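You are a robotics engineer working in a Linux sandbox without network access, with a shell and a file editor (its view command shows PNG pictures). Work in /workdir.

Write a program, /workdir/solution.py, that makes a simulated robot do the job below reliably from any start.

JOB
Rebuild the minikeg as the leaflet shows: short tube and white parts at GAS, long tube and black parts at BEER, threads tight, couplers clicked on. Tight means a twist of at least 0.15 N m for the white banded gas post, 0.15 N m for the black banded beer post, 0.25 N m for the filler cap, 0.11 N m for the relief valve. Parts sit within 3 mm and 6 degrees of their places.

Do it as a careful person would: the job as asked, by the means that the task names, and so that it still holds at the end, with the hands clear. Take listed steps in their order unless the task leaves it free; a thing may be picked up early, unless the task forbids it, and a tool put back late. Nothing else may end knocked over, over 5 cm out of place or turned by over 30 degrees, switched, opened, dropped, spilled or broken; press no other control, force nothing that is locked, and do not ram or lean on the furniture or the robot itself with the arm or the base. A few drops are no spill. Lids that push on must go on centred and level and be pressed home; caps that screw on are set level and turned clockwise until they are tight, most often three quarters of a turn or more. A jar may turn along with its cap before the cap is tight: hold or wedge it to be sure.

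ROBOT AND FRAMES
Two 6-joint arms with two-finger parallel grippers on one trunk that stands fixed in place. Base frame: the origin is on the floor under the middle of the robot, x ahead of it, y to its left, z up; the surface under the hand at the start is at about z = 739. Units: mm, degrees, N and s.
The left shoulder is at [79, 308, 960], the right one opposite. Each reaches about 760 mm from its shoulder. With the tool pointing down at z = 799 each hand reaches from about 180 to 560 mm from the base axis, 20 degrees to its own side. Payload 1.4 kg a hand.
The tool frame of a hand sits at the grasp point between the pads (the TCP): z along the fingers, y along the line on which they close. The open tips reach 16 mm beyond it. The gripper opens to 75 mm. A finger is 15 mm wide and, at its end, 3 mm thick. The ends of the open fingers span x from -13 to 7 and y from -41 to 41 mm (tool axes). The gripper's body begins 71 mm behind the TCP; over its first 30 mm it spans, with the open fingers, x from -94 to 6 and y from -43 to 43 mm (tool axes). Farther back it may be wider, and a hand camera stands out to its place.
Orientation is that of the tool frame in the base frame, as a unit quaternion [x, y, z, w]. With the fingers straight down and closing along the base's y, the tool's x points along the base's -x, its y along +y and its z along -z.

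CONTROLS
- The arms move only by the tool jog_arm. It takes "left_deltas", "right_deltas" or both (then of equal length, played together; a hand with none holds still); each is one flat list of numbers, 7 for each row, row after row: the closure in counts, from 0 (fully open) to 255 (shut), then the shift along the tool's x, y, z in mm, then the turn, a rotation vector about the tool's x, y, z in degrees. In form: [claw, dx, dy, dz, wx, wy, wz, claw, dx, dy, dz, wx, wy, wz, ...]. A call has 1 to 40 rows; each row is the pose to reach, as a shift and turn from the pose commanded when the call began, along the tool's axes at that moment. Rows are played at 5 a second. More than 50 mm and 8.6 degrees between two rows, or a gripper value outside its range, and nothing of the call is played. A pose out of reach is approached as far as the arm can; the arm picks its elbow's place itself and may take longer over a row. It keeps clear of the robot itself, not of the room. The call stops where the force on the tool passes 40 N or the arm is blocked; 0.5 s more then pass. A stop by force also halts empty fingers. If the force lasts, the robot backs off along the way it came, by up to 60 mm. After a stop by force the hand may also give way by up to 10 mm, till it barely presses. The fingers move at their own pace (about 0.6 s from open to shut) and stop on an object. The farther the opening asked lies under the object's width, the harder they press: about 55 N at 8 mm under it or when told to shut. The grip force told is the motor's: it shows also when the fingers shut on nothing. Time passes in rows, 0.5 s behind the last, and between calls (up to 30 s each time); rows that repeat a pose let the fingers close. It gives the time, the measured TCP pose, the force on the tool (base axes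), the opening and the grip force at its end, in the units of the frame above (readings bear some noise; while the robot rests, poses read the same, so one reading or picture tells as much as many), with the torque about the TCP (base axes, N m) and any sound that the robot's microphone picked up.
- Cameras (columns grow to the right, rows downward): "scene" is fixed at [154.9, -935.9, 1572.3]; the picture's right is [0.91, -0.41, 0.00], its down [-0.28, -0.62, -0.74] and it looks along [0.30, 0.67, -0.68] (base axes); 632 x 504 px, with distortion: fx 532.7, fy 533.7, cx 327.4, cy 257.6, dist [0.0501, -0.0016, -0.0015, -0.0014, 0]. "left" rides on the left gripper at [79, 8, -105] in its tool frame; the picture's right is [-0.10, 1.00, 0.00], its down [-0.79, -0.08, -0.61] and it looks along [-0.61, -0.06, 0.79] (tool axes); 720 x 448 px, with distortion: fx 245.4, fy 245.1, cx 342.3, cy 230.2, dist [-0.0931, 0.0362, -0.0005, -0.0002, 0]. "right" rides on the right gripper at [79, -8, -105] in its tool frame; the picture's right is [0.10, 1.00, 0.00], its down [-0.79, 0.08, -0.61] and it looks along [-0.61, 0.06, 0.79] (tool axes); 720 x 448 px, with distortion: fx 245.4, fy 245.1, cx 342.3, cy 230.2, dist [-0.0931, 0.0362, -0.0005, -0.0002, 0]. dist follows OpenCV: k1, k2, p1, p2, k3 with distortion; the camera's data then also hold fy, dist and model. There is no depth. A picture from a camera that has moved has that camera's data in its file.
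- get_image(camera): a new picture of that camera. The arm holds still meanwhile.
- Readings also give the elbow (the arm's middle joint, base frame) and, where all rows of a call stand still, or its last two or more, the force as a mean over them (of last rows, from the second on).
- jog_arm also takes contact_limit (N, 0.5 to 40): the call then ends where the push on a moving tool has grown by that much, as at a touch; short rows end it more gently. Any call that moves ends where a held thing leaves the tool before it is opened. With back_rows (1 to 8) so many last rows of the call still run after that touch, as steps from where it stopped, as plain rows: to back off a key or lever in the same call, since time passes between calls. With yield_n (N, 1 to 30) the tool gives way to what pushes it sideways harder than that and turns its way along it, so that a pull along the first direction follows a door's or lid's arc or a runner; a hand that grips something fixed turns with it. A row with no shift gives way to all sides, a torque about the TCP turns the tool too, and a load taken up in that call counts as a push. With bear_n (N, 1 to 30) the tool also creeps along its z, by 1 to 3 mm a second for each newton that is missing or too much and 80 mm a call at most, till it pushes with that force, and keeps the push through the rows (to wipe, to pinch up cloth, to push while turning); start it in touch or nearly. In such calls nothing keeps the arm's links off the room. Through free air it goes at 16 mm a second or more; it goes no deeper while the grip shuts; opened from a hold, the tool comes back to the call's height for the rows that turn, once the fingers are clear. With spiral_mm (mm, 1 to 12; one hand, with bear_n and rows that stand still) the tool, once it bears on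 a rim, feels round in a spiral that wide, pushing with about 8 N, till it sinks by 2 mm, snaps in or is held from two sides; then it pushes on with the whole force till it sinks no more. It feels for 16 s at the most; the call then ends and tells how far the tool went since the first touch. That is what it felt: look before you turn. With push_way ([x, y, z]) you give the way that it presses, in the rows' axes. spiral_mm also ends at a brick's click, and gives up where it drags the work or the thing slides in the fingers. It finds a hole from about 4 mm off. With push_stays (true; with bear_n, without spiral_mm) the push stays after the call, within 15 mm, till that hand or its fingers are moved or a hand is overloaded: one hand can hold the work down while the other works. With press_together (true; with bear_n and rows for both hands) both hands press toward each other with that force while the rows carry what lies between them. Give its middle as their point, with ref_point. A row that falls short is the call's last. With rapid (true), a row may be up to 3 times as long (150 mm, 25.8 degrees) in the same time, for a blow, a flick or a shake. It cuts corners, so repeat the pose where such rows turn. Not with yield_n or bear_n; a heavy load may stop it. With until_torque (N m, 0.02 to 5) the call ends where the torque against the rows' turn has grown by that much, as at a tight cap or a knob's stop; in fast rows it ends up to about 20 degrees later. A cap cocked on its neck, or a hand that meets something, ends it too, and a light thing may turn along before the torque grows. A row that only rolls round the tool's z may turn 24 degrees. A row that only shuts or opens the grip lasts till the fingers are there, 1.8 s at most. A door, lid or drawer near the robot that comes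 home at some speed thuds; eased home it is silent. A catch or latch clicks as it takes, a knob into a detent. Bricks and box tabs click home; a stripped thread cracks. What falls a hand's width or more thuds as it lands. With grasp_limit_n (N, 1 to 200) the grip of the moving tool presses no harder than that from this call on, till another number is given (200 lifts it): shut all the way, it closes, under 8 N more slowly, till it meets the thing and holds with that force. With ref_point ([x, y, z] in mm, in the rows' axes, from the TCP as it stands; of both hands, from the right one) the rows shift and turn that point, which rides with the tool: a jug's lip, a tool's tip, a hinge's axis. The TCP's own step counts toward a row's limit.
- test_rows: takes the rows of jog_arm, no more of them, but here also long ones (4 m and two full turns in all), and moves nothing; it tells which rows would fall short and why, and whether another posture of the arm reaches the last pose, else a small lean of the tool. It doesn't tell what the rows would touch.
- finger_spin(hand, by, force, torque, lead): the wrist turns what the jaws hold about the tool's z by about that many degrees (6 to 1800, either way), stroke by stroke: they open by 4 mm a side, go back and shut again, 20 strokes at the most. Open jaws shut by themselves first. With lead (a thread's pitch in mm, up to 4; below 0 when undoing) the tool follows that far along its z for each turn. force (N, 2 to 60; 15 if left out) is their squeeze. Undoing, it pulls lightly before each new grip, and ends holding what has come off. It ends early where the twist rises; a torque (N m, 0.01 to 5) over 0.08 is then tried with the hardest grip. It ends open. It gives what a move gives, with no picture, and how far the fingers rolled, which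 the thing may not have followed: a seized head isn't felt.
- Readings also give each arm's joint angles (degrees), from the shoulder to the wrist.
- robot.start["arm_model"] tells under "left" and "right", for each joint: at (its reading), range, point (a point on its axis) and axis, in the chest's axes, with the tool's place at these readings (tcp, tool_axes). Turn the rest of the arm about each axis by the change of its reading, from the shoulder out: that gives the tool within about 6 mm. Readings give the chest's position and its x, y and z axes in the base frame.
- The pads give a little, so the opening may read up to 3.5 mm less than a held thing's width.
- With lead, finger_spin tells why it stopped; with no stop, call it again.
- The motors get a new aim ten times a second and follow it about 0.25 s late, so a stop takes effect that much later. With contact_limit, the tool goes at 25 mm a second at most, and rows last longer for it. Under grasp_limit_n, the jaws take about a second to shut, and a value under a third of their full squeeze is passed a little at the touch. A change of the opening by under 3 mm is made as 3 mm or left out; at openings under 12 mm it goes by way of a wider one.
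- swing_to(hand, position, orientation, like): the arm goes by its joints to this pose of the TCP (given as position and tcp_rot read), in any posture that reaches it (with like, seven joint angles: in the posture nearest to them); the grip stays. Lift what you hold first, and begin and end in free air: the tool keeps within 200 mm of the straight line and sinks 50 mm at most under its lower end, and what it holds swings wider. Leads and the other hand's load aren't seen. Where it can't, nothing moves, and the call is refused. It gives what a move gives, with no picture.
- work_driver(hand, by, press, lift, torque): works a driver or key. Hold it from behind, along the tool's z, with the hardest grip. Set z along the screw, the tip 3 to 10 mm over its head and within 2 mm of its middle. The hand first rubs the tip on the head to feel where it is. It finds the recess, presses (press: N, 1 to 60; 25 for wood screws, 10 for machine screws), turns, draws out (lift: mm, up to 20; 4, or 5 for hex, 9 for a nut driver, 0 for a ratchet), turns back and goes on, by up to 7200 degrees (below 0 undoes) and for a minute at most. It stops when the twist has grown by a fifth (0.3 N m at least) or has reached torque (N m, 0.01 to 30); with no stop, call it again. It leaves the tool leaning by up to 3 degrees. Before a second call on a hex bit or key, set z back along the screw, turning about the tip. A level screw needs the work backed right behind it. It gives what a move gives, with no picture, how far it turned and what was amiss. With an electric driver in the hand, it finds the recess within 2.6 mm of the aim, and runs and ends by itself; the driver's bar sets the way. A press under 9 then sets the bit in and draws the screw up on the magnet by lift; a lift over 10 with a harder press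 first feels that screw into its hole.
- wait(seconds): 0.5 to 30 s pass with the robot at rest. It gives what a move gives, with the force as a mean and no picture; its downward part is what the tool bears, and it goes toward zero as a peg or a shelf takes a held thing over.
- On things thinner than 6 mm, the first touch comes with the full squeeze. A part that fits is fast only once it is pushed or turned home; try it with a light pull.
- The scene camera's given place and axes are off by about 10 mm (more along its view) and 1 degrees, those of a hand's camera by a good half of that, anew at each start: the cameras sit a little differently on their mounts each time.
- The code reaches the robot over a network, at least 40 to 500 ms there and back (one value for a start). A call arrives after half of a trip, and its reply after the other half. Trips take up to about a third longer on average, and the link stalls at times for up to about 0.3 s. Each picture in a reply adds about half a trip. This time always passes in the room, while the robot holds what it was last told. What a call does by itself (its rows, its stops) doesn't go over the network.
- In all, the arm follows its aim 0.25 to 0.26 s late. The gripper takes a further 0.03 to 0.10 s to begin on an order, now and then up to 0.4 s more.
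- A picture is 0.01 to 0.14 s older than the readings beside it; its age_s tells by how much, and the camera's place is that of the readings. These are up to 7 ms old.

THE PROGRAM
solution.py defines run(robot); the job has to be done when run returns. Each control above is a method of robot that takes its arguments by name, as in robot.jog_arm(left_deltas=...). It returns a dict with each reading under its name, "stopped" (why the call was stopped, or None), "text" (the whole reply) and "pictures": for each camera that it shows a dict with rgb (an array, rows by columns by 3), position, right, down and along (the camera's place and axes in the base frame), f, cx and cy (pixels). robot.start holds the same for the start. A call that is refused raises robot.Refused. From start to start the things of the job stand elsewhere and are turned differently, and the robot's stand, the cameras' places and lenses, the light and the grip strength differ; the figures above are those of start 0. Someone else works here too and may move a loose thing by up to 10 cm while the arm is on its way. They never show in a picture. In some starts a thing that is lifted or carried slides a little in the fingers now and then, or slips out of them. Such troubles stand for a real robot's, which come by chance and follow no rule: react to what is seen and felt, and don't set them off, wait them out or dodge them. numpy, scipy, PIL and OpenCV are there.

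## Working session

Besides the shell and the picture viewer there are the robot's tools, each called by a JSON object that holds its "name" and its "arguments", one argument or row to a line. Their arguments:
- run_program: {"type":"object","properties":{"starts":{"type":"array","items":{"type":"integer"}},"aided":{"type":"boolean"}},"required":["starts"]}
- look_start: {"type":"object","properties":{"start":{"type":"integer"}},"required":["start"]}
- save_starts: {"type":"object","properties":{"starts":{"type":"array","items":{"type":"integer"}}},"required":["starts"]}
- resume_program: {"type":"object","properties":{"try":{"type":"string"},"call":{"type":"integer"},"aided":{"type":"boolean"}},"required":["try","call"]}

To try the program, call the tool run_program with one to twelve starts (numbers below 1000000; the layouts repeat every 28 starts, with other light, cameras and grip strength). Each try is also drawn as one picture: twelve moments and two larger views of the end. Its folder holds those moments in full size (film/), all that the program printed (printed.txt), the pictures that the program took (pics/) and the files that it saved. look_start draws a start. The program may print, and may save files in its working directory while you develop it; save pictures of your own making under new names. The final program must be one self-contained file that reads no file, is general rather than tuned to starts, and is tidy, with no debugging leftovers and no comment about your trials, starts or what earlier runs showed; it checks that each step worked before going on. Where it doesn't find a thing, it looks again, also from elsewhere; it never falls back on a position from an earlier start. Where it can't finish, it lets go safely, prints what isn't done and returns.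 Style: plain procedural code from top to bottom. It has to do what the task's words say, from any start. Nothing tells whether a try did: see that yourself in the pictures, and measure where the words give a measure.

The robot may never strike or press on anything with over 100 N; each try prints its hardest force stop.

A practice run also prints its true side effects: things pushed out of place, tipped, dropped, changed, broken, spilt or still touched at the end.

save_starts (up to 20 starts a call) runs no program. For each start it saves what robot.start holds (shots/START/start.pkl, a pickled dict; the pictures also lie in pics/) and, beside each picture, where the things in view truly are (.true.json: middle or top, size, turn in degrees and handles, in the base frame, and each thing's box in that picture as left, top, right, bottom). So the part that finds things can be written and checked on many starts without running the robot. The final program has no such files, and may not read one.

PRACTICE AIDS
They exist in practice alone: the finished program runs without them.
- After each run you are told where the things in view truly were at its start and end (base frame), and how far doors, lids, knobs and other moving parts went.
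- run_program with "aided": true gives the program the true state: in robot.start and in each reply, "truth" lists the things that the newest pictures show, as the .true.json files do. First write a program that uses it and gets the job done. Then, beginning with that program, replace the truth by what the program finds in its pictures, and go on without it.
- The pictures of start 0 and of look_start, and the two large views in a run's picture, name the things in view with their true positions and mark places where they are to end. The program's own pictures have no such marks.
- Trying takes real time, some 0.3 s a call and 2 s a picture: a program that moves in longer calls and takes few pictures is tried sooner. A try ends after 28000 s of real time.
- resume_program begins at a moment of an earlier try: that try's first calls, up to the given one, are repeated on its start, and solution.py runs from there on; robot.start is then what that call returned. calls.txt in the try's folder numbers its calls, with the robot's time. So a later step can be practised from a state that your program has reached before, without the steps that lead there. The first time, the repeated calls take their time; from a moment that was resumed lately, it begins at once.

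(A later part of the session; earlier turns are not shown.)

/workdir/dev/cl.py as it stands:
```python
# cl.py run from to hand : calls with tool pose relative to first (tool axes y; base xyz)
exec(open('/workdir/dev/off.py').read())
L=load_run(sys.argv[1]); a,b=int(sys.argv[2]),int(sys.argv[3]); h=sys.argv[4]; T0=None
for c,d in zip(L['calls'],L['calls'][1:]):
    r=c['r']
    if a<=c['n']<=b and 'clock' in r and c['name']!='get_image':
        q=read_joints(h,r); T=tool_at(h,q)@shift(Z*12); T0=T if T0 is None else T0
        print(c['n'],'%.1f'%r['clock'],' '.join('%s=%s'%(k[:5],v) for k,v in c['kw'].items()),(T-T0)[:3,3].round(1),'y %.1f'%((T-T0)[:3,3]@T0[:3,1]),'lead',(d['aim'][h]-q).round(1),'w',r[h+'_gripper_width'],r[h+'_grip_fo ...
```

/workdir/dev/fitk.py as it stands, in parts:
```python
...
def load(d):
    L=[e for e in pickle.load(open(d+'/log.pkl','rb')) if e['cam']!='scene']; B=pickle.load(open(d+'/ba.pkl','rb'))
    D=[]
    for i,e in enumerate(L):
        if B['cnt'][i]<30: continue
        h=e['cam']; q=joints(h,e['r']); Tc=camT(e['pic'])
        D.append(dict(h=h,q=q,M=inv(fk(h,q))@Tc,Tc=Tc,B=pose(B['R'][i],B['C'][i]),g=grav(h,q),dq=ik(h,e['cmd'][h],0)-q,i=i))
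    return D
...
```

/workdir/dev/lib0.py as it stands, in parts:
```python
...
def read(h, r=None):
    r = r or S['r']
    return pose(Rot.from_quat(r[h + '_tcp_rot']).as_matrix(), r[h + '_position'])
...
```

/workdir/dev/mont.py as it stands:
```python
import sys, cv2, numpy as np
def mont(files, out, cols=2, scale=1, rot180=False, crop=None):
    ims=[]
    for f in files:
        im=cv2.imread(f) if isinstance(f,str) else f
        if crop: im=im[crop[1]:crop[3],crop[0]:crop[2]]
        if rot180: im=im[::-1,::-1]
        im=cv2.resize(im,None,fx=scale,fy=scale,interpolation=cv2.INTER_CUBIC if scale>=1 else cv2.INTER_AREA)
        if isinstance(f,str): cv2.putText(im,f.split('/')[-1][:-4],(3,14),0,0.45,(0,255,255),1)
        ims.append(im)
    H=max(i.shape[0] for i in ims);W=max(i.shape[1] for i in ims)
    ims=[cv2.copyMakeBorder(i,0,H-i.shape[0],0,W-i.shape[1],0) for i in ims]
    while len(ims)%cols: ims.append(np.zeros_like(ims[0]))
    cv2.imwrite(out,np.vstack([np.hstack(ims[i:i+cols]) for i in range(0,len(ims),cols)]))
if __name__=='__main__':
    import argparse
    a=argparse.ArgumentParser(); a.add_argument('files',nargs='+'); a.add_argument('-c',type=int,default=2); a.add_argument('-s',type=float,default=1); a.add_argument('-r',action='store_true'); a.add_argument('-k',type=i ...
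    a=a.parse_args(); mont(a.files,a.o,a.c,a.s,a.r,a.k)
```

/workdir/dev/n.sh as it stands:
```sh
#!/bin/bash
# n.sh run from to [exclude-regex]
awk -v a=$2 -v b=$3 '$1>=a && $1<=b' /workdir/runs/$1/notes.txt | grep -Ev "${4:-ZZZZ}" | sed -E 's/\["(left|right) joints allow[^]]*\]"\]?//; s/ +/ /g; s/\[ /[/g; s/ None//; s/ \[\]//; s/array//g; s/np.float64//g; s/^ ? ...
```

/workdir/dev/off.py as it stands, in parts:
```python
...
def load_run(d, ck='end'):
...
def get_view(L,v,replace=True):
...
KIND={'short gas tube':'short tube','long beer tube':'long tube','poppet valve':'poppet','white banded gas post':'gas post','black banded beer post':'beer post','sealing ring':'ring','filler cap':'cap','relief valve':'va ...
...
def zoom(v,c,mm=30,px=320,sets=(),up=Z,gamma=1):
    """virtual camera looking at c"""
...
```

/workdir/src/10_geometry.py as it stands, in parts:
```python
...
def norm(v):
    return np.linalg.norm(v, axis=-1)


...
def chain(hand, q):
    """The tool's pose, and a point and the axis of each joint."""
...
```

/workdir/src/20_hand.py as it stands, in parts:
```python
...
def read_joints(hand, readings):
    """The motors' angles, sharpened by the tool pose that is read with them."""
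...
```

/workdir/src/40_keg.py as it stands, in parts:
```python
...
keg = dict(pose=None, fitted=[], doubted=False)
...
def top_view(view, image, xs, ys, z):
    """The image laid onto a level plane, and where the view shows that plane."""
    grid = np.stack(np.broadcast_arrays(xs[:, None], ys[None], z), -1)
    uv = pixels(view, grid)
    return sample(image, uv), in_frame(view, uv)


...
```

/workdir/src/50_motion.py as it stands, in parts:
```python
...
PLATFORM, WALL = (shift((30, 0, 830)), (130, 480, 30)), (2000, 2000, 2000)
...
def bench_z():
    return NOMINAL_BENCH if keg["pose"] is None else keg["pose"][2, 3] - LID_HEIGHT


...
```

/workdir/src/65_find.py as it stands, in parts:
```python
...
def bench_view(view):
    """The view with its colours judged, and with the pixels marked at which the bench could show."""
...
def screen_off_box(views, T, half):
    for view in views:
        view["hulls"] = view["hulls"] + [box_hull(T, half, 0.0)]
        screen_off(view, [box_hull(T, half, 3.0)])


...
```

```bash
cd /workdir; tail -22 runs/049_start209/notes.txt | cut -c1-150; cat src/65_find.py
```

```text
  64  105.8 box [150. 210.   1.] 0.70
  64  105.8 box [25. 70.  9.] 0.62
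  64  105.8 box [30. 60. 18.] 0.55
  64  105.8 survey 29 ['short tube', 'long tube', 'gas poppet', 'beer poppet', 'gas post', 'beer post', 'ring', 'cap', 'valve', 'gas coupler', 'beer c
  64  105.8 box [150. 210.   1.] 0.70
  64  105.8 box [25. 70.  9.] 0.63
  64  105.8 box [30. 60. 18.] 0.55
  64  105.8 survey 29 ['short tube', 'long tube', 'gas poppet', 'beer poppet', 'gas post', 'beer post', 'ring', 'cap', 'valve', 'gas coupler', 'beer c
  65  139.3 GIVE UP Traceback (most recent call last):
  File "solution.py", line 2350, in run
    survey(remaining, look_round(robot))
    ~~~~~~^^^^^^^^^^^^^^^^^^^^^^^^^^^^^^
  File "solution.py", line 1504, in survey
    views = views + sweep(hand, views if attempt == 0 else [])
                    ~~~~~^^^^^^^^^^^^^^^^^^^^^^^^^^^^^^^^^^^^^
  File "solution.py", line 1137, in sweep
    gain = (np.maximum(lacking, 0) ** 2 - np.maximum(lacking - shown, 0) ** 2).sum(1)
    return umr_sum(a, axis, dtype, out, keepdims, initial, where)
numpy.exceptions.AxisError: axis 1 is out of bounds for array of dimension 1

  67  146.7 CHECKPOINT end

# ---------------------------------------------------------------- telling things from the bench

# How the materials look against the keg's grey lid: lightness, redness and blueness, the spread of each, and their share of the bench's colour.
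LOOKS = {STEEL: [(-0.43, 0.15, -0.2, 0.27, 0.06, 0.12, 0.35), (-0.21, 0.06, -0.06, 0.27, 0.05, 0.08, 0.25), (0.13, -0.01, 0.02, 0.3, 0.04, 0.06, 0.1)],
         WHITE: [(0.05, 0.01, -0.01, 0.25, 0.04, 0.06, 0.14), (0.42, -0.03, 0.04, 0.22, 0.03, 0.04, 0.1)],
         BLACK: [(-0.75, -0.01, 0.05, 0.38, 0.04, 0.06, 0.1), (-0.97, 0.06, -0.04, 0.35, 0.07, 0.1, 0.3)],
         RED: [(-0.27, 0.25, -0.05, 0.22, 0.11, 0.1, 0.38), (-0.55, 0.52, -0.1, 0.3, 0.17, 0.14, 0.5)],
         BLUE: [(-0.59, -0.24, 0.46, 0.3, 0.14, 0.14, 0.1), (-0.39, 0.0, 0.19, 0.28, 0.09, 0.15, 0.4)],
         BRASS: [(-0.3, 0.15, -0.51, 0.3, 0.07, 0.25, 0.34), (-0.7, 0.2, -0.78, 0.3, 0.1, 0.38, 0.47)]}
# The same for the bench against its own smoothed picture.
LIT, SHADED, DARK = (0, 0, 0, 0.06, 0.016, 0.022), (-0.25, 0.02, -0.02, 0.22, 0.025, 0.045), (0, 0, 0, 0.13, 0.03, 0.05)
DARK_BAND, ODDS_STEP, CELL = 0.27, 0.025, 2.0
MAP_XS, MAP_YS = np.arange(110, 860, CELL), np.arange(-760, 620, CELL)
# Half sizes of the things that stay on the bench.
RACK, BLOCK, LEAFLET = np.array([30, 60, 18.0]), np.array([25, 70, 9.0]), np.array([150, 210, 1.0])
LEAFLET_SLOPE, RACK_HOLE, RACK_FLOOR = 60.0, 32.0, 6.0
tints = {}


def shades(rgb):
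    """Lightness, redness and blueness."""
    return np.log(np.float32(rgb) + 8) @ np.array([[1 / 3, 1, 0], [1 / 3, -1, -1], [1 / 3, 0, 1]], np.float32)


def learn_tints(hand, views):
    """Notes how this hand's camera renders the keg's lid and the bench."""
    lid = apply(keg["pose"], np.vstack([circle(74, spacing=10), circle(8, -20 * Y)])[:, :3])
    bench = corners(range(250, 600, 20), range(-400, 400, 20), [bench_z()])
    tints[hand] = [np.median(np.vstack([shades(sample(view["rgb"], pixels(view, points[None])))[0, visible(view, points)]
                                        for view in views if view["name"] == hand]), axis=0) for points in (lid, bench)]


def smoothed(small, weight, width, otherwise):
    sums = cv2.GaussianBlur(np.dstack([small * weight[..., None], weight]), (0, 0), width)
    return (sums[..., :3] + 0.02 * otherwise) / (sums[..., 3:] + 0.02)


def bell(image, row):
    row = np.array(row, np.float32)
    return np.exp(-0.5 * np.minimum((image - row[:3]) ** 2 @ row[3:] ** -2, 60)) / row[3:].prod()


def judge_colours(view):
    """Adds to the view, for each pixel, the chance that it isn't bench and the log odds of each material."""
    grey, wood = tints[view["name"]]
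    image = shades(cv2.GaussianBlur(np.float32(view["rgb"]), (0, 0), 0.6))
    small, size, lit, hue = image[2::4, 2::4], image.shape[1::-1], wood, norm((wood - grey)[1:])
    scale = np.maximum(1, np.abs(wood - grey) * np.float32([0, 3, 3.5]))
    for width, loose in ((25, 0.4), (10, 0.2), (5, 0.12), (3, 0.1)):
        lit = smoothed(small, np.exp(-0.5 * norm((small - lit) / scale / np.float32([loose, 0.04, 0.06])) ** 2), width, lit)
    rest, local = (image - cv2.resize(lit, size)) / scale, shades(cv2.medianBlur(view["rgb"], 31))
    dark = (norm((local - 1.2 * wood + 0.2 * grey)[..., 1:]) < 0.45 * hue) & (local[..., 0] < wood[0] - 0.25)
    bench = 0.7 * bell(rest, LIT) + 0.3 * bell(rest, SHADED) + 0.5 * dark * bell((image - local) / scale, DARK)
    light = cv2.resize(smoothed(small, np.float32(bench[2::4, 2::4] > 200), 3, lit), size)
    own = image - grey - (light - wood) * np.float32([1, 0, 0])
    each = np.dstack([bench] + [1 + sum(bell(own - row[6] * (wood - grey), row[:6]) for row in rows) / len(rows) for rows in LOOKS.values()])
    other = 0.5 * each[..., 1:].mean(2) + 2.5
    view.update(strange=np.float16(other / (bench + other)), odds=np.int8(np.rint(np.log(0.15 + each / (bench + other)[..., None]) / ODDS_STEP)))


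def bench_view(view):
    """The view with its colours judged, and with the pixels marked at which the bench could show."""
    if "odds" not in view:
        judge_colours(view)
    view = dict(place_view(view, 3.0), cylinders=keg_cylinders(keg["pose"]), open=np.ones(view["strange"].shape, np.uint8))
    height, width = view["open"].shape
    eye, ways = view["camera"][:3, 3], rays(view, np.mgrid[1.5:width:4, 1.5:height:4].T)
    view["ground"] = np.float32(eye + ways * (bench_z() - eye[2]) / np.minimum(ways[:, 2:], -0.01))
    screen_off(view, view["hulls"], [(T, radius + 5, low, high + 5) for T, radius, low, high in view["cylinders"]])
    return view


def screen_off(view, hulls, cylinders=()):
    """Marks the pixels at which these bodies hide the bench."""
    free = visible(dict(view, hulls=hulls, cylinders=cylinders), view["ground"]).reshape(view["open"][2::4, 2::4].shape)
    view["open"] &= cv2.resize(free.astype(np.uint8), view["open"].shape[::-1])


def box_hull(T, half, margin):
    return T, np.c_[np.r_[np.eye(3), -np.eye(3)], -np.r_[half, half]], margin


def screen_off_box(views, T, half):
    for view in views:
        view["hulls"] = view["hulls"] + [box_hull(T, half, 0.0)]
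        screen_off(view, [box_hull(T, half, 3.0)])


def screen_off_part(views, kind, T):
    for view in views:
        uv = pixels(view, apply(T, SKINS[kind][:, :3]))
        for u, v in uv[in_frame(view, uv)]:
            cv2.circle(view["open"], (round(u), round(v)), round(1000 / norm(view["camera"][:3, 3] - T[:3, 3])), 0, -1)


def layer(views, z, image_of, measure):
    """The mean over the views of what measure makes of their images when they are laid onto a level plane."""
    grid = corners(MAP_XS, MAP_YS, [z]).reshape(len(MAP_XS), -1, 3)
    total, weights = 0, 0.3
    for view in views:
        uv = pixels(view, grid)
        shown = sample(view["open"], uv) * in_frame(view, uv)
        weight = (shown * sight_worth(view, grid, uv))[..., None]
        total, weights = total + weight * np.dstack(measure(sample(image_of(view), uv), shown)), weights + weight
    return total / weights


def edge_ways(flat, shown):
    """The strength of edges, split by their doubled direction."""
    flat = cv2.GaussianBlur(flat * np.float32([1, 3, 2]), (0, 0), 1)
    gx, gy = np.gradient(flat, axis=(0, 1))
    total = (gx ** 2 + gy ** 2).sum(2) + 0.04 ** 2
    return [(gx ** 2 - gy ** 2).sum(2) / total, 2 * (gx * gy).sum(2) / total]


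def search_pattern(maps, points, weights_at, yaws):
    """The likeliest places and turns on the bench for weighted points to lie on the maps."""
    guesses, reach = [], int(norm(points).max() / CELL) + 2
    for yaw in yaws:
        kernel = np.zeros((2 * reach + 1, 2 * reach + 1, maps.shape[2]), np.float32)
        np.add.at(kernel, tuple(np.rint(rz(yaw) @ points.T / CELL)[:2].astype(int) + reach), weights_at(yaw))
        total = sum(cv2.filter2D(maps[..., k], -1, kernel[..., k], borderType=cv2.BORDER_CONSTANT) for k in range(maps.shape[2]))
        i, j = np.unravel_index(total.argmax(), total.shape)
        guesses.append((total[i, j], yaw, MAP_XS[i], MAP_YS[j]))
    return [pose(rz(yaw), (x, y, bench_z())) for _, yaw, x, y in sorted(guesses)[-4:]]


def fit_box(views, guesses, half):
    """Fits a box that stands on the bench near one of the guesses."""
    def outline(eye):
        return np.vstack([line(a, b, 0, half[1] / 12) for a, b in itertools.combinations(corners(*zip(-half, half)), 2)
                          if (a == b).sum() == 2 and (eye * np.sign(a) > half - 1e-3)[a == b].any()])

    def fit(views, T, spread, reaches):
        return fit_outline(views, outline, T, np.diag(spread) @ np.kron(np.eye(2), T[:3, :3]), reaches)
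    fits = []
    for T in guesses:
        best = best_views(views, apply(T, corners(*zip(-half, half))), 5)
        T = fit(best, T, [5, 5, 1, 0, 0, 3], (12, 5))["pose"]
        fits.append((np.mean([fit([view], T, [2, 2, 1, 0.3, 0.3, 0.5], (4, 2))["match"] for view in best] + [0]), T))
    match, T = max(fits, key=lambda entry: entry[0])
    note("box", half, match)
    return T


def best_views(views, points, count):
    shown = np.array([coverage(view, points) / norm(view["camera"][:3, 3] - points) for view in views])
    worth = shown.mean(1) * (shown > 0).mean(1) ** 3
    return [views[k] for k in np.argsort(-worth)[:count] if worth[k] > 0.2 * worth.max()]


def find_room(views):
    """Finds the bench's front edge and its ends, and puts what borders on the bench on the map."""
    cell, (depth, length) = 5.0, BENCH_SIZE
    xs, ys = np.arange(0, 700, cell), np.arange(-1100, 900, cell)
    total, count, guesses = 0, 0.5, []
    for view in views:
        flat, shown = top_view(view, np.dstack([(0.5 - view["strange"]) * view["open"], view["open"]]), xs, ys, bench_z())
        total, count = total + flat[..., 0] * shown, count + flat[..., 1] * shown
    for yaw in np.arange(-20, 20, 0.5):
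        strips = np.rint(corners(xs, ys, [0]) @ rz(yaw) / cell).astype(int).T[:2] + 300
        front, side = [np.convolve(np.bincount(each, (total / count).ravel(), 600), np.repeat([1, -1], 4), "same") for each in strips]
        ends = np.roll(side, int(length / cell)) - side
        guesses.append((front.max() + ends.max(), yaw, cell * (front.argmax() - 300), cell * (ends.argmax() - 300)))
    _, yaw, front, left = max(guesses)
    note("room", yaw, front, left)
    T = room["corner"] = pose(rz(yaw)) @ shift((front, left, bench_z()))
    obstacles.update({"left wall": (T @ shift(Y * (35 + WALL[1])), WALL), "next bench": (T @ shift(-Y * (length + 100 + WALL[1])), WALL),
                      "back wall": (T @ shift(X * (depth + WALL[0])), WALL), "tins": (T @ shift(X * depth), (180, 260, 600))})


def find_furniture(views):
    """Puts the room, the leaflet, the parts block and the tube rack on the map."""
    screen_off_box(views, *PLATFORM)
    if not room:
        find_room(views)
    points = corners(np.arange(-29, 30, 2), np.arange(-259, 260, 2), [0])
    weights = np.where((points[:, :1] > 0) & (np.abs(points[:, 1:2]) < LEAFLET[1]), 1.0, -1.0)
    feet = search_pattern(layer(views, bench_z() + 3, lambda view: view["strange"], lambda flat, shown: [flat - 0.5]), points, lambda yaw: weights, range(-45, 46, 2))
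    T = fit_box(views, [foot @ pose(ry(-LEAFLET_SLOPE), 2 * Z) @ shift(X * LEAFLET[0]) for foot in feet], LEAFLET)
    obstacles["leaflet"] = (T @ shift(-85 * Z), LEAFLET + [3, 5, 87])
    screen_off_box(views, *obstacles["leaflet"])
    for name, half in (("block", BLOCK), ("rack", RACK)):
        ends = corners((-1, 1), (-1, 1), [0])[[0, 1, 3, 2, 0]] * half
        rows = np.vstack([line(a, b, 0, norm(b - a) / 60) for a, b in zip(ends, ends[1:])])
        edges = layer(views, bench_z() + 2 * half[2], lambda view: shades(view["rgb"]), edge_ways)
        feet = search_pattern(edges, rows[:, :3], lambda yaw: -np.c_[cos_sin(2 * (heading(rows[:, 3:].T) + yaw))], range(-90, 90, 4))
        obstacles[name] = (fit_box(views, [foot @ shift(Z * half[2]) for foot in feet], half), half)
        screen_off_box(views, *obstacles[name])


# ---------------------------------------------------------------- finding the parts

def stances(kind):
    """The tilts at which a part can rest."""
    return [0] * (kind != "valve") + [tilt for each, tilt in LYING_TILT.items() if each == kind]


def likely_places(views, z, inner, outer):
    """The places at this height where a ring or disc of this size stands out from the bench."""
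    def spots(flat, shown):
        flat = cv2.morphologyEx(flat * shown, cv2.MORPH_TOPHAT, np.ones((37, 37)))
        return [cv2.dilate(ring_mean(flat, inner / CELL, outer / CELL) - ring_mean(flat, (outer + 3) / CELL, (outer + 25) / CELL), np.ones((5, 5)))]
    total = cv2.GaussianBlur(layer(views, z, lambda view: view["strange"], spots), (0, 0), 1.5)
    peaks = np.argwhere((total == cv2.dilate(total, np.ones((11, 11)))) & (total > 0.3))
    places = [(MAP_XS[i], MAP_YS[j], total[i, j]) for i, j in sorted(peaks, key=lambda peak: -total[tuple(peak)])]
    return [place for place in places if from_edge(place) > 12][:25]


def colour_scores(view, kind, poses, offsets=np.zeros((1, 3))):
    """How well the view's colours suit the part at each of these poses, shifted by each offset: log odds times square mm."""
    rows, middle, eye = SKINS[kind], middle_of(kind, poses[0]), view["camera"][:3, 3]
    points = np.array([apply(T, rows[:, :3]) for T in poses])
    areas = np.array([np.maximum(rows[:, 3:6] @ T[:3, :3].T @ unit(eye - middle), 0) for T in poses])
    which, index = np.nonzero(areas)
    areas = areas[which, index] * rows[index, 6]
    uv = np.rint(pixels(view, points[which, index])[:, None] + pixels(view, middle + offsets) - pixels(view, middle)).astype(int)
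    uv = np.clip(uv, 0, np.array(view["rgb"].shape[1::-1]) - 1)
    odds = view["odds"][uv[..., 1], uv[..., 0], rows[index, 7:].astype(int)] * view["open"][uv[..., 1], uv[..., 0]]
    return ((which == np.arange(len(poses))[:, None]) * areas) @ odds * ODDS_STEP


def match_colours(views, kind, T):
    """The pose about T at which the part suits the views' colours best, and its score."""
    bulk = apply(T, np.average(SKINS[kind][:, :3], 0, SKINS[kind][:, 6]))
    poses = [T] if upright(T) else [turned_about(middle_of(kind, T), yaw, shift((middle_of(kind, T) - bulk) * [1, 1, 0]) @ T) for yaw in range(0, 360, 15)]
    steps = np.linspace(-1, 1, 7) * (7 if upright(T) else min(length_of(kind) / 3.5, 12))
    offsets = corners(steps, steps, [0])
    slack = np.maximum(norm(offsets[:, None] - offsets) - 3, 0) ** 2 * 0.5 * radius_of(kind)
    total = sum((colour_scores(view, kind, poses, offsets)[:, None] - slack).max(2) for view in views) / (len(views) + 0.5)
    i, j = np.unravel_index(total.argmax(), total.shape)
    return total[i, j], shift(offsets[j]) @ poses[i]


def band_darkness(view, T):
    """How much darker a post's band is than the steel on both sides of it."""
    facing = heading(apply(inverse(T), view["camera"][:3, 3]))
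    points = apply(T, [[rz(facing + turn) @ (11, 0, z) for turn in range(-40, 41, 10)] for z in range(8, 38)])
    seen = visible(view, points.reshape(-1, 3)).reshape(points.shape[:2]).all(0)
    if seen.sum() < 5:
        return DARK_BAND
    lightness = np.log(sample(view["rgb"], pixels(view, points[:, seen])).mean((1, 2)) + 8)
    return max(min(lightness[k - 8:k].max(), lightness[k:k + 8].max()) - lightness[k] for k in range(9, 20))


def right_colour(view, kind, T):
    """Above zero if the part looks more like its kind than like its twin of the other colour."""
    if "post" in kind:
        return (band_darkness(view, T) - DARK_BAND) * (1 if "beer" in kind else -1)
    twin = kind.replace("gas", "beer") if "gas" in kind else kind.replace("beer", "gas")
    return (colour_scores(view, kind, [T]) - colour_scores(view, twin, [T])).item()


def appraise(view, kind, T):
    """Fits the part to one view; adds whether its colour is right, the score of its edges, and the share of bare bench round it."""
    fit = fit_part([view], kind, T, (3.5, 3.5, 0.1, 0.1, 0.1, 5), (8, 3, 2))
    middle = middle_of(kind, fit["pose"])
    halo = circle(np.hypot(length_of(kind) / 2, radius_of(kind)) + 4)[:, :3] @ turn_onto(Z, view["camera"][:3, 3] - middle).T + middle
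    score = pose_scores(edge_odds(view, middle, length_of(kind) / 2 + radius_of(kind) + 25), kind, fit["pose"], fit["pose"][None]).item()
    bare = 1 - sample(view["strange"] * view["open"], pixels(view, halo[None])).mean()
    return dict(fit, colour=right_colour(view, kind, fit["pose"]), score=score, bare=bare)


def both_ways(kind, T):
    """The pose, and the same end for end if the part lies and its ends look much alike."""
    alike = not upright(T) and ("post" in kind or "tube" in kind)
    return [T, turned_about(middle_of(kind, T), 180, T)] if alike else [T]


def has_room(kind, T):
    """Whether a part at T would be clear of all that has been found."""
    axis = apply(T, np.outer(np.linspace(0.3 if upright(T) else 0.1, 0.9, 9), Z * length_of(kind)))
    things = surroundings("left", ("bench", "ring", "unseen"), False)
    if kind == "poppet" and "ring" in parts and np.abs(norm((axis - parts["ring"]["pose"][:3, 3])[:, :2]) - 24.5).min() < 5:
        return False
    return kind == "ring" or min(distance_to(thing, axis).min() for thing in things) > 1


def guesses_for(views, kind, tilt, places):
    """The likeliest poses for a part at this tilt, each with its weight and the views that show it best."""
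    height, racked = radius_of(kind) if tilt else length_of(kind), kind == "long tube" and not tilt
    mark = (bench_z() + min((10, 24, 52, 75), key=lambda z: abs(z - height)), 22 * (kind == "ring"), min((6, 12, 27), key=lambda r: abs(r - radius_of(kind))))
    if mark not in places:
        holes = [(x, y, 1.0) for x, y, _ in apply(obstacles["rack"][0], [RACK_HOLE * Y, -RACK_HOLE * Y])]
        places[mark] = holes if racked else likely_places(views, *mark)
    guesses = []
    for x, y, salience in places[mark]:
        best = best_views(views, (x, y, mark[0]) + corners((-1, 1), (-1, 1), [0]) * (mark[2] + 2), 4)
        if best:
            score, T = match_colours(best, kind, shift(Z * RACK_FLOOR * racked) @ resting(kind, (x, y), 0, tilt))
            usual = 0.4 if tilt and radius_of(kind) < 8 else 1.0
            if has_room(kind, T) and (score > 0 or radius_of(kind) < 11):
                guesses.append((max(score, 100) ** 0.5 * salience ** 2 * usual * len(best) / (len(best) + 1), T, best))
    return [(weight, each, best) for weight, T, best in sorted(guesses, key=lambda guess: -guess[0])[:6] for each in both_ways(kind, T)]


def find_parts(views, names):
    """Puts the parts that the views show on the map, the large ones first; gives the places that deserve another look."""
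    places, doubtful = {}, []
    for large in (True, False):
        found = []
        for kind in [kind for kind in PROFILES if kind in map(kind_of, names) and (radius_of(kind) > 8) == large]:
            for weight, T, best in [guess for tilt in stances(kind) for guess in guesses_for(views, kind, tilt, places)]:
                fits = [appraise(view, kind, T) for view in best]
                match, colour, score, bare = [np.mean([fit[key] for fit in fits]) for key in ("match", "colour", "score", "bare")]
                merit = weight * (match - 0.35) * bare ** 2 * (0.6 + 0.5 * np.tanh((score - SEEN) / 8))
                if "ALL" in globals(): ALL.append(dict(kind=kind, pose=fits[0]["pose"], score=np.mean([f["score"] for f in fits]), mk=weight, n=len(best), match=match, colour=colour, bare=bare, f=10*merit*(colour>=0)))
                if match > 0.42 and bare > 0.55 and colour >= 0 and score > -SEEN:
                    found.append((merit, kind, fits[0]["pose"]))
        for merit, kind, T in sorted(found, key=lambda entry: -entry[0]):
            for name in [name for name in names if kind_of(name) == kind and name not in parts and has_room(kind, T)][:1]:
                put_down_on_map(name, kind, T)
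                screen_off_part(views, kind, T)
                doubtful += [middle_of(kind, T)] * int(merit < (1.5 if large else 0.7))
    if any(name not in parts for name in names):
        things = surroundings("left", ("bench", "unseen"), False)
        for _, *spot in sorted((-salience, x, y, mark[0]) for mark in places for x, y, salience in places[mark]):
            if min(distance_to(thing, np.array([spot]))[0] for thing in things) > 8 and all(norm(spot - other) > 50 for other in doubtful):
                doubtful.append(np.array(spot))
    return doubtful[:6]


def look_closely(spot):
    hand = "left" if spot[1] > 0 else "right"
    park(OTHER[hand])
    choices = viewpoints(hand, spot, (170, 280), 12, aside=35)
    points = spot + corners((-25, 0, 25), (-25, 0, 25), [0])
    return views_from(hand, sorted(choices, key=lambda q: -coverage(imagined(hand, q), points).sum())[:2])


def survey(names, views):
    """Looks over the bench till these parts are on the map, or three rounds haven't shown them."""
    obstacles["unseen"] = (shift((500, 0, bench_z() + 45)), (900, 1500, 100))
    for attempt in range(3):
        for name in list(parts):
            take_off_map(name)
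        for hand in HANDS if attempt != 1 else ():
            park(OTHER[hand])
            views = views + sweep(hand, views if attempt == 0 else [])
        judged = [bench_view(view) for view in views]
        find_furniture(judged)
        spots = find_parts(judged, names)
        note("survey", len(views), [name for name in names if name not in parts], np.round(spots))
        if attempt == 2 or len(parts) == len(names) and (attempt or not spots):
            break
        views = views + [view for spot in spots for view in look_closely(spot)]
    del obstacles["unseen"]
```

```bash
cd /workdir; grep -h room runs/049_start209/notes.txt; grep  " room " runs/0[34]*_start13/notes.txt runs/04[89]*/notes.txt | cut -c1-90; cat > dev/rm1.py <<'E'
exec(open('/workdir/dev/off.py').read())
L=load_run(sys.argv[1]); print(keg['pose'][:3,3], errors)
views=[bench_view(get_view(L,v)) for v in L['views'][3:] if v['name']!='scene' and v['n']<70]
screen_off_box(views,*PLATFORM)
cell=5.0; xs, ys = np.arange(0, 900, cell), np.arange(-1100, 900, cell)
total=0;count=.5; rgb=0
for view in views:
    flat, shown = top_view(view, np.dstack([(0.5 - view["strange"]) * view["open"], view["open"]]), xs, ys, bench_z())
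    total, count = total + flat[..., 0] * shown, count + flat[..., 1] * shown
    rgb=rgb+top_view(view,np.float32(view['rgb']),xs,ys,bench_z())[0]*(flat[...,1]*shown)[...,None]
a=np.uint8(np.clip((total/count+.5)*255,0,255))[::-1,::-1]; b=np.uint8(np.clip(rgb/count[...,None],0,255))[::-1,::-1,::-1]
cv2.imwrite('tmp/a.png',cv2.resize(np.vstack([np.dstack([a]*3),b]),None,fx=2,fy=2))
E
python3 dev/rm1.py 049_start209
```

```text
  64  105.8 room 0.00 255.00 -810.00
runs/037_start13/notes.txt:  66   86.2 room 0.00 250.00 515.00
runs/048_start10/notes.txt:  64  103.2 room -6.50 120.00 535.00
runs/048_start19/notes.txt:  69  128.8 room 0.00 110.00 515.00
runs/048_start200/notes.txt:  64  107.5 room 1.00 150.00 675.00
runs/048_start201/notes.txt:  64  100.6 room 5.00 190.00 625.00
runs/048_start202/notes.txt:  64   91.5 room -1.50 140.00 585.00
runs/048_start203/notes.txt:  66   92.6 room -0.50 145.00 525.00
runs/048_start23/notes.txt:  62   81.0 room -2.50 255.00 495.00
runs/048_start66/notes.txt:  64  114.5 room -6.50 215.00 685.00
runs/048_start66/notes.txt:1065 2077.0 TROUBLE no room to turn the gas coupler
runs/048_start66/notes.txt:1071 2090.9 TROUBLE no room to turn the gas coupler
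runs/048_start66/notes.txt:1075 2095.5 TROUBLE no room to turn the gas coupler
runs/048_start66/notes.txt:    raise Trouble("no room to turn the %s" % kind)
runs/048_start66/notes.txt:<run_path>.Trouble: no room to turn the gas coupler
runs/049_start10/notes.txt:  66  103.5 room -6.50 120.00 535.00
runs/049_start204/notes.txt:  64   81.2 room -5.50 125.00 650.00
runs/049_start205/notes.txt:  64   85.6 room 2.00 215.00 565.00
runs/049_start207/notes.txt:  62   99.6 room -6.50 275.00 540.00
runs/049_start208/notes.txt:  62   91.7 room -6.00 235.00 665.00
runs/049_start209/notes.txt:  64  105.8 room 0.00 255.00 -810.00
runs/049_start210/notes.txt:  64   85.2 room -4.00 175.00 635.00
runs/049_start66/notes.txt:  66  111.0 room -6.00 215.00 680.00
[ 477.21 -109.51  877.54] {'left': array([[ 0.13,  0.13, -0.14,  1.69,  0.83, -3.75],
       [ 0.  ,  0.03,  0.12,  0.3 ,  0.26,  0.  ],
       [-0.99,  0.59, -0.08,  0.34, -0.83,  0.  ],
       [-3.57,  1.89, -7.32,  0.33,  0.87,  0.47]]), 'right': array([[-0.23,  0.28, -0.54,  1.7 , -0.61,  2.6 ],
       [ 0.  ,  0.04,  0.11,  0.22,  0.43,  0.  ],
       [-1.01, -0.59,  2.08, -0.25, -0.52, -0.  ],
       [-3.25,  3.36, -5.48,  0.21,  0.17,  0.51]])}
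```

View /workdir/tmp/a.png

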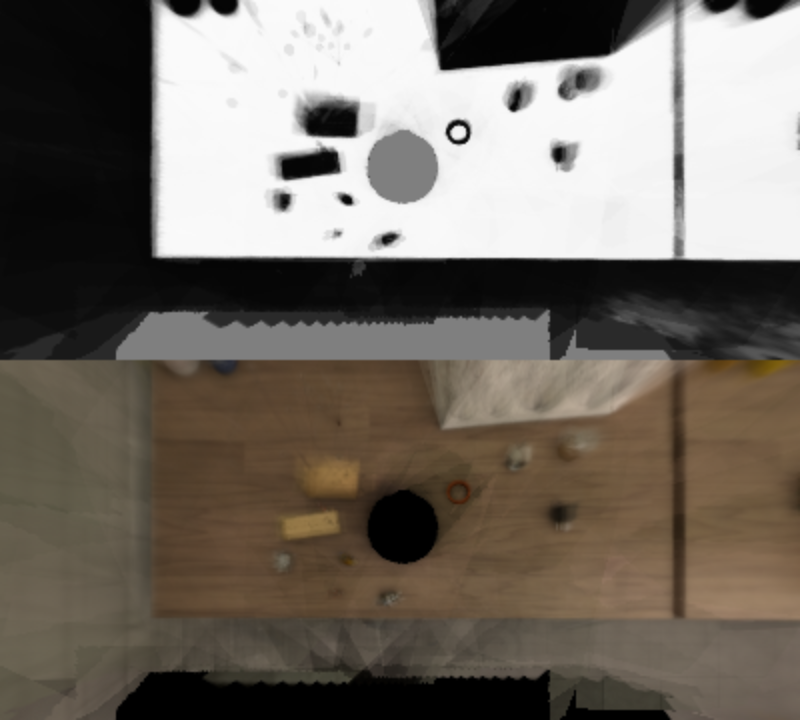

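```bash
cd /workdir; grep -E "slipped" runs/0[34]*/notes.txt | grep TROUBLE | cut -c1-100; dev/n.sh 049_start208 430 640 "anchor|versus|box" | grep -A14 "PLAN cap" | cut -c1-120; python3 - <<'E'
import pickle
L=pickle.load(open('/workdir/runs/049_start208/log.pkl','rb'))
last=None
for c in L['calls']:
    r=c['r']
    for t in r.get('truth') or []:
        if t['name']=='filler cap' and (t['centre'])!=last: last=(t['centre']); print(c['n'],c['kw'],last,t['tilt'],t['yaw'],r.get('right_gripper_width'),r.get('heard'),r.get('stopped'))
E
```

```text
runs/034_start6/notes.txt: 682 1668.1 TROUBLE the valve slipped out
runs/040_start5/notes.txt: 222  394.9 TROUBLE the gas post slipped out
runs/047_start66/notes.txt: 213  442.6 TROUBLE the gas post slipped out
runs/047_start66/notes.txt: 457 1187.3 TROUBLE the gas post slipped out
runs/047_start66/notes.txt: 669 1802.7 TROUBLE the gas post slipped out
runs/049_start208/notes.txt: 473  968.4 TROUBLE the cap slipped out
runs/049_start66/notes.txt: 726 1508.9 TROUBLE the gas coupler slipped out
462 PLAN cap ('right', ([0]), (3.4)) ('right', ([0]), (3.4))
466 pick fit cap 88.87 [0.62 -0.07 -0.53 0.33 -0.12 -0. ]
469 pick fit cap 84.45 [-0.44 0.43 0.09 0.03 0.09 0. ]
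470 pick miss 0.30
471 at grasp [0.46 -0.33 0.14 -0.01 -0.01 0.08] width 52.80
473 TROUBLE the cap slipped out
489 LID cap 6 -205.95
523 survey 16 ['cap'] [[496. -263. 749.]
538 survey 23 ['cap'] [[472. -270. 787.]
593 survey 49 ['cap'] [[400. -204. 787.]
593 TROUBLE the cap isn't to be seen
609 LID cap 6 -176.22
1 {'camera': 'left'} [366.0, -248.0, 745.0] 0 -149.0 None None None
472 {'right_deltas': 7} [367.0, -248.0, 788.0] 0 -149.0 52.8 None None
473 {'right_deltas': 15, 'rapid': True} [398.0, -207.0, 758.0] 92 -109.0 0.0 thud stopped in row 8 (right hand): the held thing left the tool; the commanded pose is now the measured one
474 {'left_deltas': 1} [399.0, -207.0, 758.0] 92 -109.0 0.0 None None
```

```bash
cd /workdir; grep -E "TROUBLE|PLAN|stroke|RELOC" runs/049_start66/notes.txt | sed -E 's/ +/ /g; s/array|np.float64|np.int64//g' | cut -c1-130 | tail -22; python3 - <<'E'
import pickle,numpy as np
L=pickle.load(open('/workdir/runs/049_start66/log.pkl','rb'))
last=np.zeros(3)
for c in L['calls']:
    r=c['r']
    for t in r.get('truth') or []:
        if t['name']=='minikeg' and np.abs(t['centre']-last).max()>2: last=np.array(t['centre']); print(c['n'],last,t['yaw'])
E
```

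```text
 66 111.0 PLAN short tube ('left', ([50]), (7.4)) ('left', ([50]), (7.4))
 106 208.8 PLAN long tube ('left', ([40]), (6.2)) ('left', ([40]), (6.2))
 138 274.4 PLAN gas poppet ('left', ([40]), (7.5)) ('left', ([40]), (7.5))
 170 338.4 PLAN beer poppet ('left', ([30]), (6.1)) ('left', ([30]), (6.1))
 198 398.8 PLAN gas post ('left', ([70]), (13.6)) ('left', ([89., 1., 2., 0., -1., -0.]), (13.4))
 235 467.5 stroke left 7 50.00
 338 667.4 PLAN beer post ('left', ([-48, -12]), (7.0)) ('left', ([-48, -12]), (7.0))
 372 727.2 stroke left 9 30.00
 441 884.2 PLAN ring ('right', ([30]), (9.9)) ('right', ([30]), (9.9))
 475 950.0 PLAN cap ('right', ([30]), (5.8)) ('right', ([30]), (5.8))
 511 1023.6 stroke right 9 40.00
 596 1213.9 RELOCATE [-0.85 -0.03 -0.77 -0.29 0.02 -2.56]
 596 1213.9 PLAN valve (None, (0), inf) ('left', ([-61., 8., -1., -1., -1., 0.]), (6.9))
 612 1253.1 PLAN valve ('right', ([-48, 0]), (6.9)) ('right', ([-48, 0]), (6.9))
 643 1312.5 stroke right 9 50.00
 717 1484.5 PLAN gas coupler (None, (0), inf) ('right', ([104., -4., -1., -1., -1., 1.]), (13.1))
 726 1508.9 TROUBLE the gas coupler slipped out
 776 1616.2 PLAN gas coupler (None, (0), inf) ('right', ([104., 3., 1., -0., 0., -1.]), (13.0))
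 791 1663.1 PLAN gas coupler ('right', ([64]), (13.0)) ('right', ([81., 4., -0., -1., -1., 0.]), (13.0))
 871 1829.8 TROUBLE the gas coupler doesn't click
 885 1855.5 TROUBLE the gas coupler doesn't click
 899 1881.2 TROUBLE the gas coupler doesn't click
1 [530.  -9. 824.] 162.0
865 [533.  -7. 824.] 157.0
866 [538.  -2. 824.] 152.0
867 [542.   2. 824.] 149.0
868 [546.   6. 824.] 144.0
```

```bash
cd /workdir; W=150 dev/n.sh 049_start66 791 900 "anchor|pick|held fit" | cut -c1-120; python3 dev/cl.py 049_start66 722 727 right | cut -c1-150
```

```text
791 PLAN gas coupler ('right', ([64]), (13.0)) ('right', ([81., 4., -0., -1., -1., 0.]), (13.0))
799 at grasp [0.06 -0.39 -1.11 0.26 0.09 0.01] width 25.90
806 versus gas coupler end [-48.26 -27.33 53.08] tilt 2/1 err [0.69 -0.38 1.57]
812 versus gas coupler end [-49. -29.09 43.26] tilt 0/1 err [0.24 -0.38 0.76]
820 lower 31 tip [-1.23 -1.03 39.06] axis [0.32 0.61] F [-1.8, -0.2, 3.7] w 25.90
822 versus gas coupler end [-49.42 -28.66 39.01] tilt 1/1 err [-0.87 -0.04 0.51]
824 felt tip [-1.63 -1.29 39.56] axis [0.96 0.81] F [-2.2, -1.5, 1.9] w 25.90
826 versus gas coupler end [-49.47 -29.2 39.43] tilt 1/2 err [-1.77 -0.95 -0.08]
834 versus gas coupler end [-46.48 -30.67 56.42] tilt 1/1 err [-0.56 -0.65 -0.09]
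840 versus gas coupler end [-48.2 -26.38 43.97] tilt 1/1 err [-1.85 -0.17 0.47]
847 lower 31 tip [0.1 -0.21 33.84] axis [-0.51 -0.3 ] F [-0.1, -0.3, 1.4] w 25.90
849 versus gas coupler end [-47.57 -29.05 33.47] tilt 1/1 err [-0.61 -1.19 0.97]
850 lower 25 tip [-0.25 -1.12 27.03] axis [-0.69 0.03] F [-0.4, 0.0, 1.7] w 25.90
854 inspect gas coupler 60/26.6 -21/37.7
854 versus gas coupler end [-48.37 -28.2 26.63] tilt 1/0 err [-1.47 -0.3 0.13]
854 CHECKPOINT in gas coupler
862 press 8 [0.51 -0.25 -0.5 ] [0.5, 0.6, 4.1]
863 press 16 [1.08 -0.28 -1.09] [-0.9, 1.7, 8.9]
864 press 24 [1.91 -0.65 -1.8 ] [-3.7, 3.0, 8.0]
865 press 32 [3.12 -0.75 -2.3 ] [-6.7, 5.0, 8.5]
866 press 40 [7.44 -1.64 -3.04] [-6.7, 4.7, 9.2]
867 press 48 [10.64 -2.26 -3.76] [-6.8, 4.8, 10.2]
868 press 56 [14.41 -2.68 -4.27] [-7.4, 4.1, 10.6]
871 TROUBLE the gas coupler doesn't click
881 press 8 [-1.06 0.25 -5.37] [-0.4, 0.1, 2.3]
882 press 16 [-0.66 0.01 -12.83] [-0.4, -0.4, 2.7]
885 TROUBLE the gas coupler doesn't click
894 press 8 [0.01 -1.35 -5.75] [0.2, 0.0, 2.2]
895 press 16 [-0.17 -3.62 -8.98] [-0.8, 0.1, 3.1]
896 press 24 [-0.18 -5.49 -18.34] [0.9, 0.4, 2.2]
899 TROUBLE the gas coupler doesn't click
899 GIVE UP Traceback (most recent call last):
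722 1501.6 right=5 [0. 0. 0.] y 0.0 lead [-0.2  0.7  0.6 -0.4 -0.  -0.1] w 40.0 0.0 F [0.8, 0.9, 1.2]  
724 1505.1 right=8 [  2.8  -2.1 -24.7] y -0.2 lead [-0.2  0.6  0.5 -0.5  0.  -0.2] w 40.0 0.1 F [-0.9, 0.8, 2.2]  
725 1506.4 right=1 grasp=55 [  2.4  -2.3 -25.2] y -0.5 lead [-0.2  0.5  0.5 -0.5 -0.1 -0.2] w 25.9 57.9 F [-1.3, 0.1, 2.2]  
726 1508.9 right=8 [-4.   1.3 16. ] y -0.8 lead [0. 0. 0. 0. 0. 0.] w 0.0 44.2 F [0.0, -0.5, 0.5] stopped in row 7 (right hand): the held thing left t
727 1510.0 left_=1 [-4.   1.3 16. ] y -0.8 lead [ 0.   0.  -0.  -0.   0.  -0.1] w 0.0 44.2 F [0.0, -0.3, -0.5]  
```

```bash
cd /workdir; cat > dev/kk.py <<'E'
exec(open('/workdir/dev/off.py').read())
for run in sys.argv[1:]:
    L=pickle.load(open(run+'/log.pkl','rb')); A=[];B=[]
    ns=[int(l.split()[0]) for l in open(run+'/notes.txt') if ' press ' in l or ' test ' in l]
    for c,d in zip(L['calls'],L['calls'][1:]):
        if c['n'] in ns:
            h=list(c['kw'])[0].split('_')[0]; r=c['r']; q=read_joints(h,r); T,P,ax=chain(h,q)
            tau=np.cross(ax,T[:3,3]-P)@r[h+'_force']/1000+ax@r[h+'_torque']
            A.append(d['aim'][h]-q); B.append(-tau)
    A=np.array(A);B=np.array(B); k=(A*B).sum(0)/(A*A).sum(0)
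    print(run[-8:],len(A),np.round(k,3).tolist(),(B-A*k).std(0),A.std(0))
E
python3 dev/kk.py runs/048_start{19,200,201,202} runs/049_start{66,10,204}; grep -h -B1 snap runs/04[89]*/notes.txt | grep press | sed -E 's/ +/ /g' | cut -c1-90 | awk 'NR%2==0' | head -24
```

```text
_start19 16 [0.154, 1.539, 1.583, -0.067, 0.009, 0.191] [0.15 0.45 0.58 0.5  0.11 0.06] [0.1  1.22 1.1  1.63 0.35 1.05]
start200 23 [0.38, 1.602, 1.604, -0.179, 0.002, 0.159] [0.15 0.62 0.57 0.54 0.1  0.1 ] [0.08 1.16 0.95 1.13 0.29 1.26]
start201 19 [0.774, 2.009, 1.51, -0.274, -0.22, 0.174] [0.14 1.19 0.66 0.65 0.09 0.08] [0.1  1.28 1.27 1.44 0.12 1.05]
start202 21 [-0.366, 1.787, 1.517, -0.22, 0.294, 0.177] [0.22 0.95 0.5  0.61 0.13 0.08] [0.1  1.23 1.18 1.56 0.29 1.14]
_start66 23 [3.103, 1.187, 1.99, -0.671, -0.118, 0.27] [0.38 0.92 0.86 0.82 0.12 0.06] [0.23 1.72 0.4  0.69 0.63 1.02]
_start10 19 [1.6, 1.713, 1.711, -0.31, -0.008, 0.178] [0.28 0.9  0.69 0.55 0.16 0.06] [0.11 1.56 1.15 1.1  0.39 1.51]
start204 38 [0.8, 1.728, 1.732, -0.41, 0.086, 0.209] [0.24 0.86 0.57 0.56 0.12 0.09] [0.13 0.94 0.93 1.04 0.31 0.93]
 611 1468.6 press 24 [-0.83 -0.6 -2.94] [-1.0, -1.6, 22.7] ['heard: snap']
 653 1547.1 press 32 [-1. -0.76 -3.93] [-1.0, 0.9, 19.1] ['heard: snap']
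 654 1489.7 press 32 [-0.81 0.22 -3.89] [1.3, -0.1, 17.2] ['heard: snap']
 697 1571.8 press 24 [-0.53 0.68 -2.83] [0.2, -0.6, 18.9] ['heard: snap']
 675 1426.0 press 40 [-0.92 -0.31 -3.99] [1.6, 1.3, 16.9] ['heard: snap']
 743 1571.3 press 40 [-1.02 0.89 -3.22] [1.8, -1.9, 14.2] ['heard: snap']
 690 1391.4 press 32 [-0.23 -0.74 -4.38] [-1.1, 0.3, 17.4] ['heard: snap']
 754 1512.5 press 40 [-0.85 -0.91 -4.49] [1.4, 2.0, 14.5] ['heard: snap']
 609 1209.5 press 24 [-0.16 0.35 -2.78] [2.7, 0.8, 16.4] ['heard: snap']
 649 1283.7 press 32 [-0.3 -0.13 -2.64] [1.2, 1.4, 18.2] ['heard: snap']
 818 1437.5 press 40 [-1.19 0.14 -3.79] [2.7, 0.3, 16.0] ['heard: snap']
 861 1498.2 press 48 [-0.3 0.01 -4.9 ] [-3.0, -1.7, 15.7] ['heard: snap']
 921 2079.4 press 40 [-0.68 -0.19 -3.3 ] [1.0, 0.7, 16.9] ['head pan, tilt: [-24.4, 58.3]'
 967 2173.2 press 32 [-0.53 -0.2 -3.63] [0.9, 2.6, 18.1] ['head pan, tilt: [-24.4, 58.3]',
 730 1370.4 press 40 [-1.13 0.29 -4.83] [0.1, -0.4, 15.5] ['heard: snap']
 787 1460.6 press 24 [-0.38 0.08 -2.84] [2.8, 1.3, 15.2] ['heard: snap']
 668 1302.1 press 40 [-0.68 -0.19 -4.45] [0.9, 0.4, 15.2] ['heard: snap']
 716 1391.7 press 40 [-0.67 0.11 -5.08] [-0.5, 0.4, 17.1] ['heard: snap']
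 804 1622.2 press 24 [-0.38 -0.45 -3.11] [1.8, -0.3, 15.9] ['heard: snap']
 848 1696.8 press 32 [-0.69 0.41 -3.57] [3.1, 0.1, 16.2] ['heard: snap']
 648 1222.7 press 32 [-0.13 0.13 -4.17] [2.0, -0.1, 16.2] ['heard: snap']
 690 1284.3 press 32 [-0.39 -0.21 -2.82] [3.2, 1.4, 15.9] ['heard: snap']
```

```bash
cd /workdir; sed -n 58,118p src/35_parts.py; cat > dev/z1.py <<'E'
# z1.py run name mm from to count : zooms on a thing's true place
exec(open('/workdir/dev/off.py').read())
L=load_run(sys.argv[1]); ims=[]
for v in L['views']:
    ts=[t for t in v['truth'] or [] if KIND.get(t['name'])==sys.argv[2]]
    if ts and int(sys.argv[4])<=v['n']<=int(sys.argv[5]) and v['name']!='scene':
        c=np.array(ts[0]['centre'])+[0,0,3]; ims.append((norm(v['camera'][:3,3]-c),v['n'],c))
mont([zoom(get_view(L,n),c,float(sys.argv[3]),260) for _,n,c in sorted(ims,key=lambda e:e[0])[:int(sys.argv[6])]],'tmp/a.png',5)
E
python3 dev/z1.py 049_start208 cap 60 474 600 10
```

```text
    return T @ shift(Z * length_of(kind) / 2), (radius_of(kind), length_of(kind) / 2)


def skin(kind, spacing):
    """Rows of point, outward normal, area and material all over the part's surface."""
    rows, profile = [], PROFILES[kind]
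    if kind != "ring":
        profile = np.vstack([(0, 0, BLACK), profile, profile[-1] * [1, 0, 1]])
    for (z0, r0, material), (z1, r1, _) in zip(profile, profile[1:]):
        length = np.hypot(z1 - z0, r1 - r0)
        count = int(np.ceil(length / spacing))
        for share in (np.arange(count) + 0.5) / max(count, 1):
            r, out = r0 + share * (r1 - r0), circle(1, spacing=spacing / max(r0, r1))[:, :3]
            area = np.full(len(out), length / count * 2 * np.pi * r / len(out))
            rows.append(np.c_[out * r + Z * (z0 + share * (z1 - z0)), unit(out * (z1 - z0) + Z * (r0 - r1)), area, 0 * area + material])
    return np.vstack(rows)


SKINS = {kind: skin(kind, 1.5 + radius_of(kind) / 6) for kind in PROFILES}


def balls_of(kind, T):
    points = apply(T, skin(kind, 7)[:, :3])
    return np.c_[points, np.ones(len(points))]


def self_hidden(kind, points, eye):
    """Which of these points on the part its own body hides from the eye."""
    z, r, _ = PROFILES[kind].T
    way = eye - points + 1e-9
    share = np.c_[(z - points[:, 2:]) / way[:, 2:], -(points[:, :2] * way[:, :2]).sum(1) / (way[:, :2] ** 2).sum(1)]
    passing = norm(points[:, None, :2] + share[..., None] * way[:, None, :2])
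    solid = np.c_[np.tile(r, (len(points), 1)), np.interp(points[:, 2] + share[:, -1] * way[:, 2], z[:z.argmax() + 1], r[:z.argmax() + 1], 0, 0)]
    return ((share > 1e-6) & (passing < solid - 0.3) & (passing > (r[0] + 0.3 if kind == "ring" else -1))).any(1)


def part_outline(kind):
    """Gives the function that tells the part's outline as seen from an eye in its own frame."""
    z, r, _ = PROFILES[kind].T
    normals = unit(np.c_[np.diff(z), -np.diff(r)])
    spacing = 1.0 + radius_of(kind) / 20
    rims = [circle(radius, Z * height, 0, spacing) for height, radius in zip(z, r)]

    def outline(eye):
        def facing(points, k):
            way = eye - points
            return normals[k, 0] * (unit(points[:, :2]) * way[:, :2]).sum(1) + normals[k, 1] * way[:, 2] > 0

        rows = []
        for k, rim in enumerate(rims):
            sides = [facing(rim[:, :3], j) for j in (k - 1, k) if 0 <= j < len(normals)]
            if r[k] > 0:
                rows.append(rim[np.any(sides, axis=0)])
        for k, (out, up) in enumerate(normals):
            cosine = (r[k] - up * (eye[2] - z[k]) / max(out, 1e-6)) / (norm(eye[:2]) + 1e-6)
            for side in (-1, 1) if out > 0.1 and abs(cosine) < 1 else ():
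                way = rz(heading(eye) + side * np.degrees(np.arccos(cosine)))[:, 0]
                rows.append(line(way * r[k] + Z * z[k], way * r[k + 1] + Z * z[k + 1], 0, spacing))
        rows = np.vstack(rows)
        return rows[~self_hidden(kind, rows[:, :3], eye)]
    return outline
```

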